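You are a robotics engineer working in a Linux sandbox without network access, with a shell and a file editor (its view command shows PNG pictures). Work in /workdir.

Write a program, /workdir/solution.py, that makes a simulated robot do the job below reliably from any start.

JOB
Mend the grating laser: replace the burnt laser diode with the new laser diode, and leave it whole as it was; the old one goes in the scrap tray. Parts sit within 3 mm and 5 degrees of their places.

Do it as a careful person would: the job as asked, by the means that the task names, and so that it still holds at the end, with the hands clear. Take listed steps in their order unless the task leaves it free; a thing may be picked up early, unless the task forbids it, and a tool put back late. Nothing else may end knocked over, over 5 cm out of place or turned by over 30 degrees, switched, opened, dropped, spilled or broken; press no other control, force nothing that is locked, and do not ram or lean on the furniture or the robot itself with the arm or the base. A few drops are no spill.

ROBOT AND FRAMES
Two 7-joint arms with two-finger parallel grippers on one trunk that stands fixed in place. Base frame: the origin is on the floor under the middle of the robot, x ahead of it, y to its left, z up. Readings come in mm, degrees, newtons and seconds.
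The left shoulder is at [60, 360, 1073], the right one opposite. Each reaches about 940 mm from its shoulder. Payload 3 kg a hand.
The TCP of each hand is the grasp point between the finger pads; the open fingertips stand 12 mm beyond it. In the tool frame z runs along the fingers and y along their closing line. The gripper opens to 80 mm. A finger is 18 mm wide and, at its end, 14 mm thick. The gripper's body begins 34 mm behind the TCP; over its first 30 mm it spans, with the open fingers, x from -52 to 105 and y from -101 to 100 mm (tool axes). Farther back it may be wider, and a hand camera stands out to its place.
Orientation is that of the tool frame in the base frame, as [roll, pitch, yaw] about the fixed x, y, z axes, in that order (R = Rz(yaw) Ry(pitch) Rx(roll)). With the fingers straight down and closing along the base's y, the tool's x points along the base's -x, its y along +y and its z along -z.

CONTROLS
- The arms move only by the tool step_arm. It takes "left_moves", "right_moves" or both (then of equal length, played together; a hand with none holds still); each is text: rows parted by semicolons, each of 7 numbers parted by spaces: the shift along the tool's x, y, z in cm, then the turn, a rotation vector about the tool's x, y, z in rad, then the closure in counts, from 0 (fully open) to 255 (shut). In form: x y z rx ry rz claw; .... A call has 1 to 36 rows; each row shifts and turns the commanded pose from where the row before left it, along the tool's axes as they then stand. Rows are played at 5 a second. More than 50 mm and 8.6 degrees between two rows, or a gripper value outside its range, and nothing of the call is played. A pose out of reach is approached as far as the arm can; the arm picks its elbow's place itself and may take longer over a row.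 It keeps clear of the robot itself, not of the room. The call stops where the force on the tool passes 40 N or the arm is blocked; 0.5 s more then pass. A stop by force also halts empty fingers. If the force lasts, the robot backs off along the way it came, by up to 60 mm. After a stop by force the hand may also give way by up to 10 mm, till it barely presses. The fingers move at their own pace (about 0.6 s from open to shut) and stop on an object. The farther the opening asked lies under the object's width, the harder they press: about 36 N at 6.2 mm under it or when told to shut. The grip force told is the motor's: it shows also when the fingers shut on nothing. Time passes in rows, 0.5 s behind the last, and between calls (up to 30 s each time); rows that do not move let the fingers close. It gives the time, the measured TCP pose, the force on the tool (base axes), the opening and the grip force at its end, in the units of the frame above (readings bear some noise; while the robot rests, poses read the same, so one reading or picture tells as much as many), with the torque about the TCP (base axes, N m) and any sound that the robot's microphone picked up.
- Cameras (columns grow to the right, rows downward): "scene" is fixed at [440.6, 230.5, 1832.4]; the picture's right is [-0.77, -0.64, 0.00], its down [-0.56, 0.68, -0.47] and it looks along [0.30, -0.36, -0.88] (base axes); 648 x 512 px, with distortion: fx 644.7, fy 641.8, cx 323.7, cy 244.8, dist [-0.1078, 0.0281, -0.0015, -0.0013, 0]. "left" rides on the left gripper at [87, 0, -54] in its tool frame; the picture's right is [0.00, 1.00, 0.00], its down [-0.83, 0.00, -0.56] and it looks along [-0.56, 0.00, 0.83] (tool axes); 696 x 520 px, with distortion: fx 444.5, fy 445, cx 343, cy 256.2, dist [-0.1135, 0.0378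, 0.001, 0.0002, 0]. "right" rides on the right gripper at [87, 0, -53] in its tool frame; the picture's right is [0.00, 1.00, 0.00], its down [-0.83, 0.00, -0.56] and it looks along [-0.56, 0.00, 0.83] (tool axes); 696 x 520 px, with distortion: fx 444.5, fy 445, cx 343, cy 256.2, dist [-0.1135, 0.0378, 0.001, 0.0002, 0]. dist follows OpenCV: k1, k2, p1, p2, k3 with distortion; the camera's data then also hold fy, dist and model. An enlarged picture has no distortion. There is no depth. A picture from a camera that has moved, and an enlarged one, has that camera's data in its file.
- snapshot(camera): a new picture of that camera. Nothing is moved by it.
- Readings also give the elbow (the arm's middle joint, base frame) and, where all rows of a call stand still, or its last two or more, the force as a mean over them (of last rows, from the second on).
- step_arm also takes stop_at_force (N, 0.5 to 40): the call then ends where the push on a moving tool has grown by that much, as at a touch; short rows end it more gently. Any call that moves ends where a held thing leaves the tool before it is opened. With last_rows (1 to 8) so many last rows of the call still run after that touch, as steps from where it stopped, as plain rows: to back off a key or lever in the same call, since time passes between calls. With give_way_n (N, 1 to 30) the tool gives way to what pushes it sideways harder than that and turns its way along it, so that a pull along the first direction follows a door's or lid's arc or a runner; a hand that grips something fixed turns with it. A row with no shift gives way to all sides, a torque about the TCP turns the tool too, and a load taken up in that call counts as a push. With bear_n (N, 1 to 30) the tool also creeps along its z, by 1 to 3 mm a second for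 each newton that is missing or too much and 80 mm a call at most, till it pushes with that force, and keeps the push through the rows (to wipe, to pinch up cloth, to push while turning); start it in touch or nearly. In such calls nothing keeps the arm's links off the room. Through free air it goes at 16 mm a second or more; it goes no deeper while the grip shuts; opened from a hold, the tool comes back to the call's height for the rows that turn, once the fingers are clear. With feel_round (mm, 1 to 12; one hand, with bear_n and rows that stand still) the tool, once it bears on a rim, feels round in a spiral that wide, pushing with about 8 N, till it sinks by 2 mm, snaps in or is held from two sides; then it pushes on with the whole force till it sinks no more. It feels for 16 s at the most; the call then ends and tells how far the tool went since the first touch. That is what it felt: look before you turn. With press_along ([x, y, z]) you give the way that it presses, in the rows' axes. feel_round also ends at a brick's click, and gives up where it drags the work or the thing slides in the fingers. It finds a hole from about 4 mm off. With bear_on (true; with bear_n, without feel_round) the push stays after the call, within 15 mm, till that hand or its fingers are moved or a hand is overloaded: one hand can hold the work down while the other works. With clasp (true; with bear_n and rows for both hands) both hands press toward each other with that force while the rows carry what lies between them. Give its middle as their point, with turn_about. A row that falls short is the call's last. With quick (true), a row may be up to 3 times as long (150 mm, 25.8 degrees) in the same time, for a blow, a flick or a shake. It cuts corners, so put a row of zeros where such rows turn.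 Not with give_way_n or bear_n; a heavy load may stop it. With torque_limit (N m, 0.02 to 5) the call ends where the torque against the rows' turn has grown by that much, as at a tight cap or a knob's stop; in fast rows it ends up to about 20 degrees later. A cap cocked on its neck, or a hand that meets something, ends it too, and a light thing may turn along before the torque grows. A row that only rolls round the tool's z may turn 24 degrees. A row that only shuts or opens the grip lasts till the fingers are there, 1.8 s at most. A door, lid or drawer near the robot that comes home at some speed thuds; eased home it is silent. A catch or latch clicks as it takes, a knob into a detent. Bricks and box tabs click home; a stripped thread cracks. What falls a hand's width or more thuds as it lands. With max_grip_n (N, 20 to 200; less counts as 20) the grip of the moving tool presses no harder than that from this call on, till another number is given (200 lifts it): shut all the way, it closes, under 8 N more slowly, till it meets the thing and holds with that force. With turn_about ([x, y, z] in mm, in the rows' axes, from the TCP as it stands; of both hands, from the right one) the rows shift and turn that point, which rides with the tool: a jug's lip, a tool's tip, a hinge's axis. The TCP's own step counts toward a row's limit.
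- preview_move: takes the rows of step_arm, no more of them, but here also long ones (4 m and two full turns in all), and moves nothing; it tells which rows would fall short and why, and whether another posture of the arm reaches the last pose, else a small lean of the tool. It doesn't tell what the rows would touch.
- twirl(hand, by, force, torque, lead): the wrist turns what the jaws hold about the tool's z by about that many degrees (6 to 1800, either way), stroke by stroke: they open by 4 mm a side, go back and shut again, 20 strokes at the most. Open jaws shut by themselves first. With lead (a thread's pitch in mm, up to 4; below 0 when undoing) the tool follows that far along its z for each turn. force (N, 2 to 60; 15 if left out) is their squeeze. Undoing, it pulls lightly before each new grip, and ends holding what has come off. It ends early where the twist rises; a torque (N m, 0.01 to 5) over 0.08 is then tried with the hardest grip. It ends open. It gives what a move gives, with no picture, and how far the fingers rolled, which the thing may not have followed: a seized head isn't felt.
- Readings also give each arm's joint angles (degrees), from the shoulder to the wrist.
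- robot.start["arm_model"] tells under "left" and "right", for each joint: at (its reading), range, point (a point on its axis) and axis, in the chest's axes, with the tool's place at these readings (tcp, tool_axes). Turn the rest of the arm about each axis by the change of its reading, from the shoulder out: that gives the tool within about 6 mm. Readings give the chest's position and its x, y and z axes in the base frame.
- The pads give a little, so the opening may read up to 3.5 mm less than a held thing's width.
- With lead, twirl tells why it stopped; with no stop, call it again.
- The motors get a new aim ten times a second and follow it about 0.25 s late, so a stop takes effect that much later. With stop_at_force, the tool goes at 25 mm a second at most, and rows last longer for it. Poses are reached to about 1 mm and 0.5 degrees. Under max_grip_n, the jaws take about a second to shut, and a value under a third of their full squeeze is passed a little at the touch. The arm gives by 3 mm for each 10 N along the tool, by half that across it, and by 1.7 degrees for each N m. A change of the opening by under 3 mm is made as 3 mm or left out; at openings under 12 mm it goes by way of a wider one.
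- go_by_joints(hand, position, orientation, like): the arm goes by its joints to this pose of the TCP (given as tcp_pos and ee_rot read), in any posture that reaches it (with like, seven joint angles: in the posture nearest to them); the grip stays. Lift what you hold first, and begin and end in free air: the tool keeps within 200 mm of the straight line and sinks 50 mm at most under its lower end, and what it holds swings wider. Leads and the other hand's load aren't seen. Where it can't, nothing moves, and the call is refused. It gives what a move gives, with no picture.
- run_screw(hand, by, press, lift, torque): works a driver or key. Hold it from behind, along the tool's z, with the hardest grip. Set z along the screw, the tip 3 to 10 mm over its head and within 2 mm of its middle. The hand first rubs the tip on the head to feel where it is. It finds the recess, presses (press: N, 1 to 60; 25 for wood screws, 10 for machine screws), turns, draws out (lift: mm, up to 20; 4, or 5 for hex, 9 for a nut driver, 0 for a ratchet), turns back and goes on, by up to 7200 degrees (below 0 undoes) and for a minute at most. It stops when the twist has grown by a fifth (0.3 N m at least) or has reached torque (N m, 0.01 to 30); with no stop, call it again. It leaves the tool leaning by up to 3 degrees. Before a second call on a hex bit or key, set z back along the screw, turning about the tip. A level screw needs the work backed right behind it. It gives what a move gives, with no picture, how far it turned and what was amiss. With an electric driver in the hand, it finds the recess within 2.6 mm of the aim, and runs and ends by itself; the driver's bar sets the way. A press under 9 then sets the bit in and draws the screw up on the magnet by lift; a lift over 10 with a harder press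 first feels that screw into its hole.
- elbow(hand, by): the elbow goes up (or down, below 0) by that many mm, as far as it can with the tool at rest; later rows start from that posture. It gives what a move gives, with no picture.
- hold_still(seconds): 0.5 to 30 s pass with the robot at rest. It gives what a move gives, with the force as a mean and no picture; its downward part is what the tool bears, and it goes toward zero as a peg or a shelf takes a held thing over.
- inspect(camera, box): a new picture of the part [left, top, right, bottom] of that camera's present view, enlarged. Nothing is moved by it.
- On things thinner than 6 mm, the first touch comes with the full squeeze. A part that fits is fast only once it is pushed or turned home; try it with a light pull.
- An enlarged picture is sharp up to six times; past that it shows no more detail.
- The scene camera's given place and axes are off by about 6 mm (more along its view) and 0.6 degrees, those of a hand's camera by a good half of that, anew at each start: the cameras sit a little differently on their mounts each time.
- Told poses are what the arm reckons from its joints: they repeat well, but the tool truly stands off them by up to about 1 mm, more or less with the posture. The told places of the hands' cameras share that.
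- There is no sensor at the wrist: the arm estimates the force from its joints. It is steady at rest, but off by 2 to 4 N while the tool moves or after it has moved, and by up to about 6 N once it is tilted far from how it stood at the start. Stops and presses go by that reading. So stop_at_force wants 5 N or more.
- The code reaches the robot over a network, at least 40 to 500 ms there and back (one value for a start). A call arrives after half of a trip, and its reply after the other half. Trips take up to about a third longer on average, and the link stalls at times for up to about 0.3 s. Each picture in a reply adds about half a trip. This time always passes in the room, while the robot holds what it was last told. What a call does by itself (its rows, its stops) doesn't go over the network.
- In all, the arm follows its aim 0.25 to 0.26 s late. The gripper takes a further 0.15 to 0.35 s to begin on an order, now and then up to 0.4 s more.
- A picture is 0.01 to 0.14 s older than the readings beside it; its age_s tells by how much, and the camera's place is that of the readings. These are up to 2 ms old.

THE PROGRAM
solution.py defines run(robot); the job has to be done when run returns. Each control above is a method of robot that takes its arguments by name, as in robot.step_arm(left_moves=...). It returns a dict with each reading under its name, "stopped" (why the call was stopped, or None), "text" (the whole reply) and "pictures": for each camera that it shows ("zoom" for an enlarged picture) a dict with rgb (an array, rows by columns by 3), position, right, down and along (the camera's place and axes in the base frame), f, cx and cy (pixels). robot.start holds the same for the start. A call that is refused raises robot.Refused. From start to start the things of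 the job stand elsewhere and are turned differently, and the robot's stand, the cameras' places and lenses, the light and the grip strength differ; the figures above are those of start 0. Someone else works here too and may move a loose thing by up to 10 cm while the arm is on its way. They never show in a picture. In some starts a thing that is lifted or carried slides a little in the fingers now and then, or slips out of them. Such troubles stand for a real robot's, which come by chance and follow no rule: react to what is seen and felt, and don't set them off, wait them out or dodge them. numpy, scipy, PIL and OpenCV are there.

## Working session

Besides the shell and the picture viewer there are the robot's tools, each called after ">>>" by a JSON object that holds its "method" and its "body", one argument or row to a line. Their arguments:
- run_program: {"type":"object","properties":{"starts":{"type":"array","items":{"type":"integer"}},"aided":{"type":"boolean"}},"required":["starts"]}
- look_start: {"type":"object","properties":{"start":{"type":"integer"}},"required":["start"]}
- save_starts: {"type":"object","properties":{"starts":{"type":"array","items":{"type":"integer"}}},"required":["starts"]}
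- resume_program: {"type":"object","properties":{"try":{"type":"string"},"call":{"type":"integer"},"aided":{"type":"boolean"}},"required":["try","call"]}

Start 0 reads:
t: 0.0
left_tcp_pos: [498.9, 233.9, 1139.6]
left_ee_rot: [180.0, 0.0, -180.0]
left_force: [0.0, 0.0, 0.0]
left_wrist_torque: [0.0, 0.0, 0.0]
left_grip_width: 79.9
left_grip_force: 0.0
left_joint angles: [6.7, -18.5, 8.4, 128.0, 2.8, 70.3, 13.7]
left_elbow: [35.9, 351.0, 1398.8]
right_tcp_pos: [466.2, -133.2, 1223.2]
right_ee_rot: [-180.0, 0.0, -180.0]
right_force: [0.0, 0.0, 0.0]
right_wrist_torque: [0.0, 0.0, 0.0]
right_grip_width: 79.9
right_grip_force: 0.1
right_joint angles: [18.5, -17.4, 9.1, 114.8, 2.8, 82.4, 26.7]
right_elbow: [40.1, -352.8, 1399.2]
chest position: [-0.0, -0.1, 1073.1]
chest axes: [[1.0, 0.0, 0.0], [0.0, 1.0, 0.0], [0.0, 0.0, 1.0]]
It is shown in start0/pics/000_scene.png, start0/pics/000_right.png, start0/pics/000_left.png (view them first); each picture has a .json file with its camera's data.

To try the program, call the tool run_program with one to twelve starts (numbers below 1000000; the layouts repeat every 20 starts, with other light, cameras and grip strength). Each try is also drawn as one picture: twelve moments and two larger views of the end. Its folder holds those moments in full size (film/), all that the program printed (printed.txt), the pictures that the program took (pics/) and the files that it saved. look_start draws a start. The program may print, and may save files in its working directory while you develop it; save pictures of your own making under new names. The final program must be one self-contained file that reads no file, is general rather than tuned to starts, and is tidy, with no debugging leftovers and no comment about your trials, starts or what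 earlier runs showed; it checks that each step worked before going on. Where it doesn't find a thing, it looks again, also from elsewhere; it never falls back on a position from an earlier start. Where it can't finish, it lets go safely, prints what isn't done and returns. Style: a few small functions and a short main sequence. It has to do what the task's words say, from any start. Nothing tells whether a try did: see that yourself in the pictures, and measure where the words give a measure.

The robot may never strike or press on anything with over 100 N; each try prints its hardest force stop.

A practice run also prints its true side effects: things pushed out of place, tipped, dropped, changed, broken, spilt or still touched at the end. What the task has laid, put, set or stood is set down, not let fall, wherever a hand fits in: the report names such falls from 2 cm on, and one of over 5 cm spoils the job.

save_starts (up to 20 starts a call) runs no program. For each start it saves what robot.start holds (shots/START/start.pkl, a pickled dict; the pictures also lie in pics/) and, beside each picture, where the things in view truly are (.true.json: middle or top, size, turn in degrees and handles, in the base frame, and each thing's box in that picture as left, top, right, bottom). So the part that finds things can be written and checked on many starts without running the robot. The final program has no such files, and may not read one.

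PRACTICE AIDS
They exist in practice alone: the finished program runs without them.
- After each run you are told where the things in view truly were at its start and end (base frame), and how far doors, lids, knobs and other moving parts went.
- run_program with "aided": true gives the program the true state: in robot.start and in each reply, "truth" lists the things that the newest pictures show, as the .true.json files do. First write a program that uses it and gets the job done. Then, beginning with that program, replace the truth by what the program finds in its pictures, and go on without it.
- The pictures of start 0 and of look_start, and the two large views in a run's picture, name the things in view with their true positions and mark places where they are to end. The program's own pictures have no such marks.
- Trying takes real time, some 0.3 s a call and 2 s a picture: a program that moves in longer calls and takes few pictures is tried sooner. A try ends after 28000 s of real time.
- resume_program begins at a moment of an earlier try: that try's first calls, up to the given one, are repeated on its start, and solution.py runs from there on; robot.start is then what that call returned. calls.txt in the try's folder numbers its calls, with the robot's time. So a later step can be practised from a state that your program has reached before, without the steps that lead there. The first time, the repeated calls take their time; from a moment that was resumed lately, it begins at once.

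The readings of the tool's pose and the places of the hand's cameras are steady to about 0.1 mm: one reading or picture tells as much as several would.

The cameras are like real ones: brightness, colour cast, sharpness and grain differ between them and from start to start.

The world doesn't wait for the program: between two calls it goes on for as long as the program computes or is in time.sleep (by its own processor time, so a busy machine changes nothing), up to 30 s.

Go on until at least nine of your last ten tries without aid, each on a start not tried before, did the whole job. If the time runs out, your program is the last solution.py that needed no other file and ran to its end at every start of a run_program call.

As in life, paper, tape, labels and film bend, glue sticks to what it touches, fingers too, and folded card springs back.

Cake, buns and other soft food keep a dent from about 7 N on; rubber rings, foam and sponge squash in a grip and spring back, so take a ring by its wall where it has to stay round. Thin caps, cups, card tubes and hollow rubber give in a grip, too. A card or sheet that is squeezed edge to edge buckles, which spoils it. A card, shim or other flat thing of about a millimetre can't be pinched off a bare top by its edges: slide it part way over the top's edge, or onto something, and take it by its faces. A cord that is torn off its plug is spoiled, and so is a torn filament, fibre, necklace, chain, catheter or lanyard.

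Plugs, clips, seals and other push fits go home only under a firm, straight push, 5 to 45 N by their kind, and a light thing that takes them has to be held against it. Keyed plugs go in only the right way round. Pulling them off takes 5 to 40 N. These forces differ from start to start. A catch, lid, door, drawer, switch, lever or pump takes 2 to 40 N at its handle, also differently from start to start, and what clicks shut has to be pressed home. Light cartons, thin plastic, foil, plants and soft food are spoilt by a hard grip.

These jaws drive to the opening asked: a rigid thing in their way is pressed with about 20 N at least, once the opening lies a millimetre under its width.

```bash
cd /workdir; ls -laR . | head -50; cat start0/pics/*.json; nproc; free -g; python3 -c "import cv2, scipy, numpy; print(cv2.__version__, scipy.__version__, numpy.__version__)"
```

```text
.:
total 16
drwxr-xr-x  4 agent agent 4096 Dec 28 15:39 .
drwxr-xr-x 22 root  root  4096 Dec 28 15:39 ..
drwxr-xr-x  2 agent agent 4096 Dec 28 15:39 pics
drwxr-xr-x  3 agent agent 4096 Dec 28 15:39 start0

./pics:
total 8
drwxr-xr-x 2 agent agent 4096 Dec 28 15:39 .
drwxr-xr-x 4 agent agent 4096 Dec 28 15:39 ..

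./start0:
total 12
drwxr-xr-x 3 agent agent 4096 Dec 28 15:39 .
drwxr-xr-x 4 agent agent 4096 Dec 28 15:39 ..
drwxr-xr-x 2 agent agent 4096 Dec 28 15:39 pics

./start0/pics:
total 1236
drwxr-xr-x 2 agent agent   4096 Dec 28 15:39 .
drwxr-xr-x 3 agent agent   4096 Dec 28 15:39 ..
-rw-r--r-- 1 agent agent    269 Jan  1  1970 000_left.json
-rw-r--r-- 1 agent agent 447279 Jan  1  1970 000_left.png
-rw-r--r-- 1 agent agent    270 Jan  1  1970 000_right.json
-rw-r--r-- 1 agent agent 383379 Jan  1  1970 000_right.png
-rw-r--r-- 1 agent agent    277 Jan  1  1970 000_scene.json
-rw-r--r-- 1 agent agent 409477 Jan  1  1970 000_scene.png
{"position": [411.8, 234.1, 1192.7], "right": [0.0001, 1.0, -0.002], "down": [0.8274, 0.001, 0.5616], "along": [0.5616, -0.0018, -0.8274], "f": 444.5, "cx": 343.0, "cy": 256.2, "fy": 445.0, "dist": [-0.1135, 0.0378, 0.001, 0.0002, 0], "model": "radial", "age_s": 0.052}{"position": [378.3, -132.6, 1276.4], "right": [-0.0008, 1.0, -0.0015], "down": [0.8271, 0.0014, 0.562], "along": [0.562, -0.0008, -0.8271], "f": 444.5, "cx": 343.0, "cy": 256.2, "fy": 445.0, "dist": [-0.1135, 0.0378, 0.001, 0.0002, 0], "model": "radial", "age_s": 0.02}{"position": [440.6, 230.5, 1832.4], "right": [-0.7702, -0.6379, 0.0], "down": [-0.5638, 0.6808, -0.4676], "along": [0.2983, -0.3601, -0.8839], "f": 644.7, "cx": 323.7, "cy": 244.8, "fy": 641.8, "dist": [-0.1078, 0.0281, -0.0015, -0.0013, 0], "model": "radial", "age_s": 0.025}2
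               total        used        free      shared  buff/cache   available
Mem:               3           0           3           0           0           3
Swap:              0           0           0
4.12.0 1.16.1 2.3.5
```

View /workdir/start0/pics/000_scene.png

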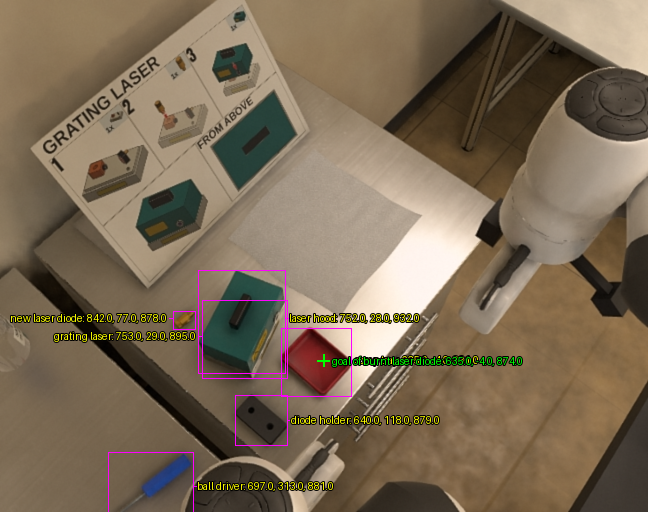

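View /workdir/start0/pics/000_right.png

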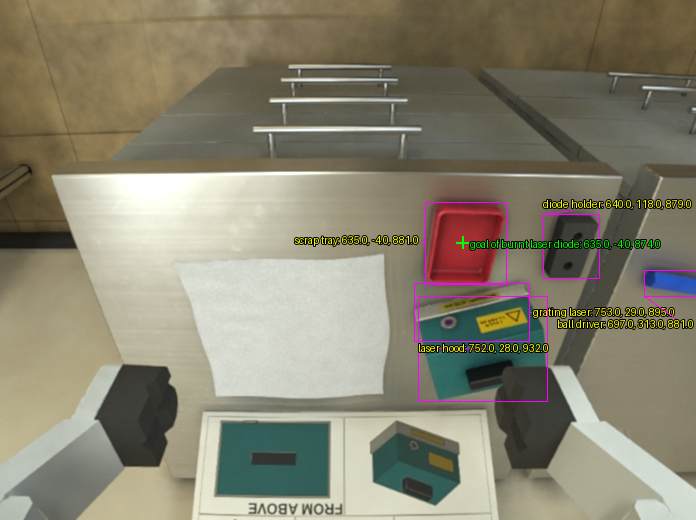

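View /workdir/start0/pics/000_left.png

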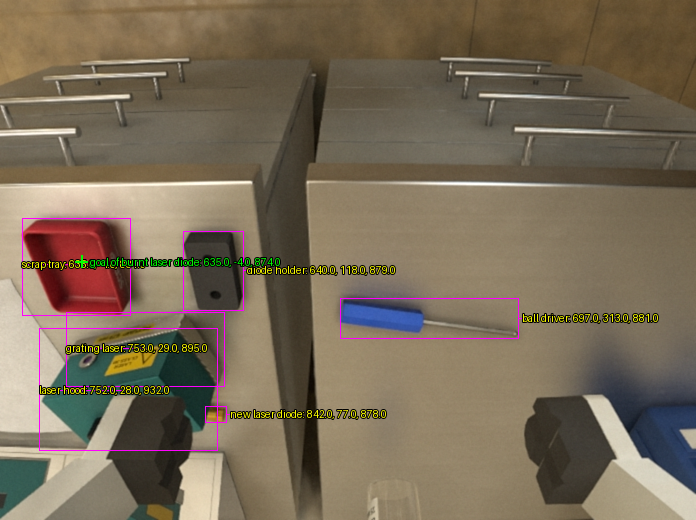

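>>> {"method": "save_starts", "body": {
  "starts": [0,1,2,3,4,5,6,7,8,9,10,11,12,13,14,15,16,17,18,19]
}}

```text
shots/0: start.pkl, pics/000_scene.true.json, pics/000_right.true.json, pics/000_left.true.json
shots/1: start.pkl, pics/000_scene.true.json, pics/000_right.true.json, pics/000_left.true.json
shots/2: start.pkl, pics/000_scene.true.json, pics/000_right.true.json, pics/000_left.true.json
shots/3: start.pkl, pics/000_scene.true.json, pics/000_right.true.json, pics/000_left.true.json
shots/4: start.pkl, pics/000_scene.true.json, pics/000_right.true.json, pics/000_left.true.json
shots/5: start.pkl, pics/000_scene.true.json, pics/000_right.true.json, pics/000_left.true.json
shots/6: start.pkl, pics/000_scene.true.json, pics/000_right.true.json, pics/000_left.true.json
shots/7: start.pkl, pics/000_scene.true.json, pics/000_right.true.json, pics/000_left.true.json
shots/8: start.pkl, pics/000_scene.true.json, pics/000_right.true.json, pics/000_left.true.json
shots/9: start.pkl, pics/000_scene.true.json, pics/000_right.true.json, pics/000_left.true.json
shots/10: start.pkl, pics/000_scene.true.json, pics/000_right.true.json, pics/000_left.true.json
shots/11: start.pkl, pics/000_scene.true.json, pics/000_right.true.json, pics/000_left.true.json
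shots/12: start.pkl, pics/000_scene.true.json, pics/000_right.true.json, pics/000_left.true.json
shots/13: start.pkl, pics/000_scene.true.json, pics/000_right.true.json, pics/000_left.true.json
shots/14: start.pkl, pics/000_scene.true.json, pics/000_right.true.json, pics/000_left.true.json
shots/15: start.pkl, pics/000_scene.true.json, pics/000_right.true.json, pics/000_left.true.json
shots/16: start.pkl, pics/000_scene.true.json, pics/000_right.true.json, pics/000_left.true.json
shots/17: start.pkl, pics/000_scene.true.json, pics/000_right.true.json, pics/000_left.true.json
shots/18: start.pkl, pics/000_scene.true.json, pics/000_right.true.json, pics/000_left.true.json
shots/19: start.pkl, pics/000_scene.true.json, pics/000_right.true.json, pics/000_left.true.json
```

```bash
cd /workdir; ls shots/0 shots/0/pics; cat shots/0/pics/*.true.json; python3 -c "
import pickle
d=pickle.load(open('shots/0/start.pkl','rb'))
for k,v in d.items():
    if k=='pictures':
        for c,p in v.items(): print(c,{a:(b if a!='rgb' else b.shape) for a,b in p.items()})
    else: print(k,':',v)
"
```

```text
shots/0:
pics
start.pkl

shots/0/pics:
000_left.json
000_left.png
000_left.true.json
000_right.json
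000_right.png
000_right.true.json
000_scene.json
000_scene.png
000_scene.true.json
{"time_s": 0.0, "things": [{"name": "grating laser", "centre": [753.0, 29.0, 895.0], "size": [132.0, 84.0, 50.0], "yaw": -72.0, "tilt": 0, "foot_top_z": [870.0, 920.0], "box": [66, 312, 224, 386]}, {"name": "laser hood", "centre": [752.0, 28.0, 932.0], "size": [127.0, 82.0, 77.0], "yaw": -72.0, "tilt": 0, "foot_top_z": [894.0, 971.0], "box": [39, 328, 217, 450]}, {"name": "new laser diode", "centre": [842.0, 77.0, 878.0], "size": [16.0, 16.0, 35.0], "yaw": 173.0, "tilt": 90, "foot_top_z": [867.0, 889.0], "box": [205, 406, 226, 422]}, {"name": "ecdl scrap", "top": [635.0, -4.0, 874.0], "size": [84.0, 64.0], "yaw": 178.0}, {"name": "diode holder", "centre": [640.0, 118.0, 879.0], "size": [38.0, 72.0, 18.0], "yaw": -90.0, "tilt": 0, "foot_top_z": [870.0, 888.0], "box": [183, 231, 243, 310]}, {"name": "ball driver", "centre": [697.0, 313.0, 881.0], "size": [170.0, 22.0, 22.0], "yaw": 80.0, "tilt": 11, "foot_top_z": [868.0, 894.0], "box": [340, 298, 518, 338]}, {"name": "scrap tray", "centre": [635.0, -4.0, 881.0], "size": [90.0, 70.0, 22.0], "yaw": 178.0, "tilt": 0, "foot_top_z": [870.0, 892.0], "box": [22, 218, 130, 315]}]}{"time_s": 0.0, "things": [{"name": "grating laser", "centre": [753.0, 29.0, 895.0], "size": [132.0, 84.0, 50.0], "yaw": -72.0, "tilt": 0, "foot_top_z": [870.0, 920.0], "box": [414, 283, 529, 341]}, {"name": "laser hood", "centre": [752.0, 28.0, 932.0], "size": [127.0, 82.0, 77.0], "yaw": -72.0, "tilt": 0, "foot_top_z": [894.0, 971.0], "box": [418, 296, 547, 401]}, {"name": "new laser diode", "centre": [842.0, 77.0, 878.0], "size": [16.0, 16.0, 35.0], "yaw": 173.0, "tilt": 90, "foot_top_z": [867.0, 889.0]}, {"name": "ecdl scrap", "top": [635.0, -4.0, 874.0], "size": [84.0,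 64.0], "yaw": 178.0}, {"name": "diode holder", "centre": [640.0, 118.0, 879.0], "size": [38.0, 72.0, 18.0], "yaw": -90.0, "tilt": 0, "foot_top_z": [870.0, 888.0], "box": [543, 214, 599, 278]}, {"name": "ball driver", "centre": [697.0, 313.0, 881.0], "size": [170.0, 22.0, 22.0], "yaw": 80.0, "tilt": 11, "foot_top_z": [868.0, 894.0], "box": [644, 270, 707, 296]}, {"name": "scrap tray", "centre": [635.0, -4.0, 881.0], "size": [90.0, 70.0, 22.0], "yaw": 178.0, "tilt": 0, "foot_top_z": [870.0, 892.0], "box": [425, 202, 506, 284]}]}{"time_s": 0.0, "things": [{"name": "grating laser", "centre": [753.0, 29.0, 895.0], "size": [132.0, 84.0, 50.0], "yaw": -72.0, "tilt": 0, "foot_top_z": [870.0, 920.0], "box": [202, 300, 287, 378]}, {"name": "laser hood", "centre": [752.0, 28.0, 932.0], "size": [127.0, 82.0, 77.0], "yaw": -72.0, "tilt": 0, "foot_top_z": [894.0, 971.0], "box": [198, 270, 285, 373]}, {"name": "new laser diode", "centre": [842.0, 77.0, 878.0], "size": [16.0, 16.0, 35.0], "yaw": 173.0, "tilt": 90, "foot_top_z": [867.0, 889.0], "box": [173, 311, 195, 329]}, {"name": "ecdl scrap", "top": [635.0, -4.0, 874.0], "size": [84.0, 64.0], "yaw": 178.0}, {"name": "diode holder", "centre": [640.0, 118.0, 879.0], "size": [38.0, 72.0, 18.0], "yaw": -90.0, "tilt": 0, "foot_top_z": [870.0, 888.0], "box": [235, 395, 287, 445]}, {"name": "ball driver", "centre": [697.0, 313.0, 881.0], "size": [170.0, 22.0, 22.0], "yaw": 80.0, "tilt": 11, "foot_top_z": [868.0, 894.0], "box": [108, 452, 193, 520]}, {"name": "scrap tray", "centre": [635.0, -4.0, 881.0], "size": [90.0, 70.0, 22.0], "yaw": 178.0, "tilt": 0, "foot_top_z": [870.0, 892.0], "box": [281, 328, 351, 396]}]}stopped : None
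text : t: 0.0
left_tcp_pos: [498.9, 233.9, 1139.6]
left_ee_rot: [180.0, 0.0, -180.0]
left_force: [0.0, 0.0, 0.0]
left_wrist_torque: [0.0, 0.0, 0.0]
left_grip_width: 79.9
left_grip_force: 0.0
left_joint angles: [6.7, -18.5, 8.4, 128.0, 2.8, 70.3, 13.7]
left_elbow: [35.9, 351.0, 1398.8]
right_tcp_pos: [466.2, -133.2, 1223.2]
right_ee_rot: [-180.0, 0.0, -180.0]
right_force: [0.0, 0.0, 0.0]
right_wrist_torque: [0.0, 0.0, 0.0]
right_grip_width: 79.9
right_grip_force: 0.1
right_joint angles: [18.5, -17.4, 9.1, 114.8, 2.8, 82.4, 26.7]
right_elbow: [40.1, -352.8, 1399.2]
chest position: [-0.0, -0.1, 1073.1]
chest axes: [[1.0, 0.0, 0.0], [0.0, 1.0, 0.0], [0.0, 0.0, 1.0]]
t : 0.0
left_tcp_pos : [498.9, 233.9, 1139.6]
left_ee_rot : [180.0, 0.0, -180.0]
left_force : [0.0, 0.0, 0.0]
left_wrist_torque : [0.0, 0.0, 0.0]
left_grip_width : 79.9
left_grip_force : 0.0
left_joint angles : [6.7, -18.5, 8.4, 128.0, 2.8, 70.3, 13.7]
left_elbow : [35.9, 351.0, 1398.8]
right_tcp_pos : [466.2, -133.2, 1223.2]
right_ee_rot : [-180.0, 0.0, -180.0]
right_force : [0.0, 0.0, 0.0]
right_wrist_torque : [0.0, 0.0, 0.0]
right_grip_width : 79.9
right_grip_force : 0.1
right_joint angles : [18.5, -17.4, 9.1, 114.8, 2.8, 82.4, 26.7]
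right_elbow : [40.1, -352.8, 1399.2]
chest position : [-0.0, -0.1, 1073.1]
chest axes : [[1.0, 0.0, 0.0], [0.0, 1.0, 0.0], [0.0, 0.0, 1.0]]
scene {'position': array([ 440.6,  230.5, 1832.4]), 'right': array([-0.7702, -0.6379,  0.    ]), 'down': array([-0.5638,  0.6808, -0.4676]), 'along': array([ 0.2983, -0.3601, -0.8839]), 'f': 644.7, 'cx': 323.7, 'cy': 244.8, 'fy': 641.8, 'dist': array([-0.1078,  0.0281, -0.0015, -0.0013,  0.    ]), 'model': 'radial', 'age_s': 0.025, 'rgb': (512, 648, 3)}
right {'position': array([ 378.3, -132.6, 1276.4]), 'right': array([-8.0e-04,  1.0e+00, -1.5e-03]), 'down': array([0.8271, 0.0014, 0.562 ]), 'along': array([ 5.620e-01, -8.000e-04, -8.271e-01]), 'f': 444.5, 'cx': 343.0, 'cy': 256.2, 'fy': 445.0, 'dist': array([-0.1135,  0.0378,  0.001 ,  0.0002,  0.    ]), 'model': 'radial', 'age_s': 0.02, 'rgb': (520, 696, 3)}
left {'position': array([ 411.8,  234.1, 1192.7]), 'right': array([ 1.e-04,  1.e+00, -2.e-03]), 'down': array([0.8274, 0.001 , 0.5616]), 'along': array([ 0.5616, -0.0018, -0.8274]), 'f': 444.5, 'cx': 343.0, 'cy': 256.2, 'fy': 445.0, 'dist': array([-0.1135,  0.0378,  0.001 ,  0.0002,  0.    ]), 'model': 'radial', 'age_s': 0.052, 'rgb': (520, 696, 3)}
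arm_model : {'left': {'at': [6.67, -18.45, 8.38, 127.99, 2.82, 70.3, 13.66], 'range': [[-164.0, 164.0], [-99.0, 99.0], [-164.0, 164.0], [6.0, 174.0], [-164.0, 164.0], [-33.0, 179.0], [-209.0, 119.0]], 'point': [[60.0, 360.0, 0.0], [60.0, 360.0, 0.0], [-39.3, 371.6, 299.8], [36.2, 350.7, 325.6], [413.5, 254.7, 273.7], [413.5, 254.7, 273.7], [499.0, 233.9, 166.7]], 'axis': [[0.0, 0.0, -1.0], [0.1161, 0.9932, 0.0], [0.3144, -0.0368, -0.9486], [0.2522, 0.9666, 0.0461], [-0.9148, 0.2226, 0.3371], [0.2363, 0.9717, -0.0002], [0.0, 0.0002, 1.0]], 'slides': [False, False, False, False, False, False, False], 'tcp': [499.0, 233.9, 66.7], 'tool_axes': [[-1.0, 0.0001, 0.0], [0.0001, 1.0, -0.0002], [0.0, -0.0002, -1.0]]}, 'right': {'at': [18.47, -17.41, 9.1, 114.79, 2.75, 82.4, 26.74], 'range': [[-164.0, 164.0], [-99.0, 99.0], [-164.0, 164.0], [6.0, 174.0], [-164.0, 164.0], [-33.0, 179.0], [-209.0, 119.0]], 'point': [[60.0, -360.0, 0.0], [60.0, -360.0, 0.0], [-29.7, -389.9, 301.5], [39.9, -352.9, 325.9], [387.6, -172.9, 357.0], [387.6, -172.9, 357.0], [466.2, -133.2, 250.0]], 'axis': [[0.0, 0.0, 1.0], [-0.3167, 0.9485, 0.0], [-0.2838, -0.0948, 0.9542], [-0.4559, 0.8888, -0.0473], [0.8848, 0.4469, -0.1318], [-0.4508, 0.8926, 0.0003], [0.0003, 0.0004, -1.0]], 'slides': [False, False, False, False, False, False, False], 'tcp': [466.2, -133.2, 150.0], 'tool_axes': [[-1.0, -0.0008, -0.0003], [-0.0008, 1.0, 0.0004], [0.0003, 0.0004, -1.0]]}}
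```

```bash
cd /workdir; python3 -c "
import pickle, json
import numpy as np, cv2
ims=[]
for s in range(20):
    d=pickle.load(open(f'shots/{s}/start.pkl','rb'))
    t=json.load(open(f'shots/{s}/pics/000_scene.true.json'))
    print('---',s,d['left_tcp_pos'],d['left_ee_rot'],d['right_tcp_pos'],d['right_ee_rot'],d['chest position'],d['pictures']['scene']['position'])
    for th in t['things']:
        print('   ',th['name'],th.get('centre',th.get('top')),th['size'],th['yaw'],th.get('tilt'),th.get('foot_top_z'))
    im=d['pictures']['scene']['rgb'][:,:,::-1].copy()
    cv2.putText(im,str(s),(10,30),0,1,(0,255,0),2)
    ims.append(cv2.resize(im,(648,512)))
for k in range(0,20,6):
    sub=ims[k:k+6]
    while len(sub)<6: sub.append(np.zeros_like(ims[0]))
    cv2.imwrite(f'pics/m{k}.png',np.vstack([np.hstack(sub[:3]),np.hstack(sub[3:])]))
"
```

```text
--- 0 [498.9, 233.9, 1139.6] [180.0, 0.0, -180.0] [466.2, -133.2, 1223.2] [-180.0, 0.0, -180.0] [-0.0, -0.1, 1073.1] [ 440.6  230.5 1832.4]
    grating laser [753.0, 29.0, 895.0] [132.0, 84.0, 50.0] -72.0 0 [870.0, 920.0]
    laser hood [752.0, 28.0, 932.0] [127.0, 82.0, 77.0] -72.0 0 [894.0, 971.0]
    new laser diode [842.0, 77.0, 878.0] [16.0, 16.0, 35.0] 173.0 90 [867.0, 889.0]
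    ecdl scrap [635.0, -4.0, 874.0] [84.0, 64.0] 178.0 None None
    diode holder [640.0, 118.0, 879.0] [38.0, 72.0, 18.0] -90.0 0 [870.0, 888.0]
    ball driver [697.0, 313.0, 881.0] [170.0, 22.0, 22.0] 80.0 11 [868.0, 894.0]
    scrap tray [635.0, -4.0, 881.0] [90.0, 70.0, 22.0] 178.0 0 [870.0, 892.0]
--- 1 [568.5, 159.7, 1189.3] [180.0, 0.0, -179.9] [492.5, -210.9, 1217.5] [-180.0, -0.1, -180.0] [-0.0, 0.1, 1073.1] [ 482.4    8.5 1885. ]
    grating laser [744.0, -77.0, 895.0] [132.0, 84.0, 50.0] -87.0 0 [870.0, 920.0]
    laser hood [743.0, -77.0, 932.0] [127.0, 82.0, 77.0] -87.0 0 [894.0, 971.0]
    new laser diode [659.0, -1.0, 878.0] [16.0, 16.0, 35.0] 53.0 90 [867.0, 889.0]
    ecdl scrap [577.0, -73.0, 874.0] [84.0, 64.0] 170.0 None None
    ball driver [647.0, 213.0, 881.0] [170.0, 22.0, 22.0] 80.0 11 [868.0, 894.0]
    diode holder [590.0, 18.0, 879.0] [38.0, 72.0, 18.0] -90.0 0 [870.0, 888.0]
    scrap tray [577.0, -73.0, 881.0] [90.0, 70.0, 22.0] 170.0 0 [870.0, 892.0]Traceback (most recent call last):
  File "<string>", line 10, in <module>
    print('   ',th['name'],th.get('centre',th.get('top')),th['size'],th['yaw'],th.get('tilt'),th.get('foot_top_z'))
                                                          ~~^^^^^^^^
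KeyError: 'size'
```

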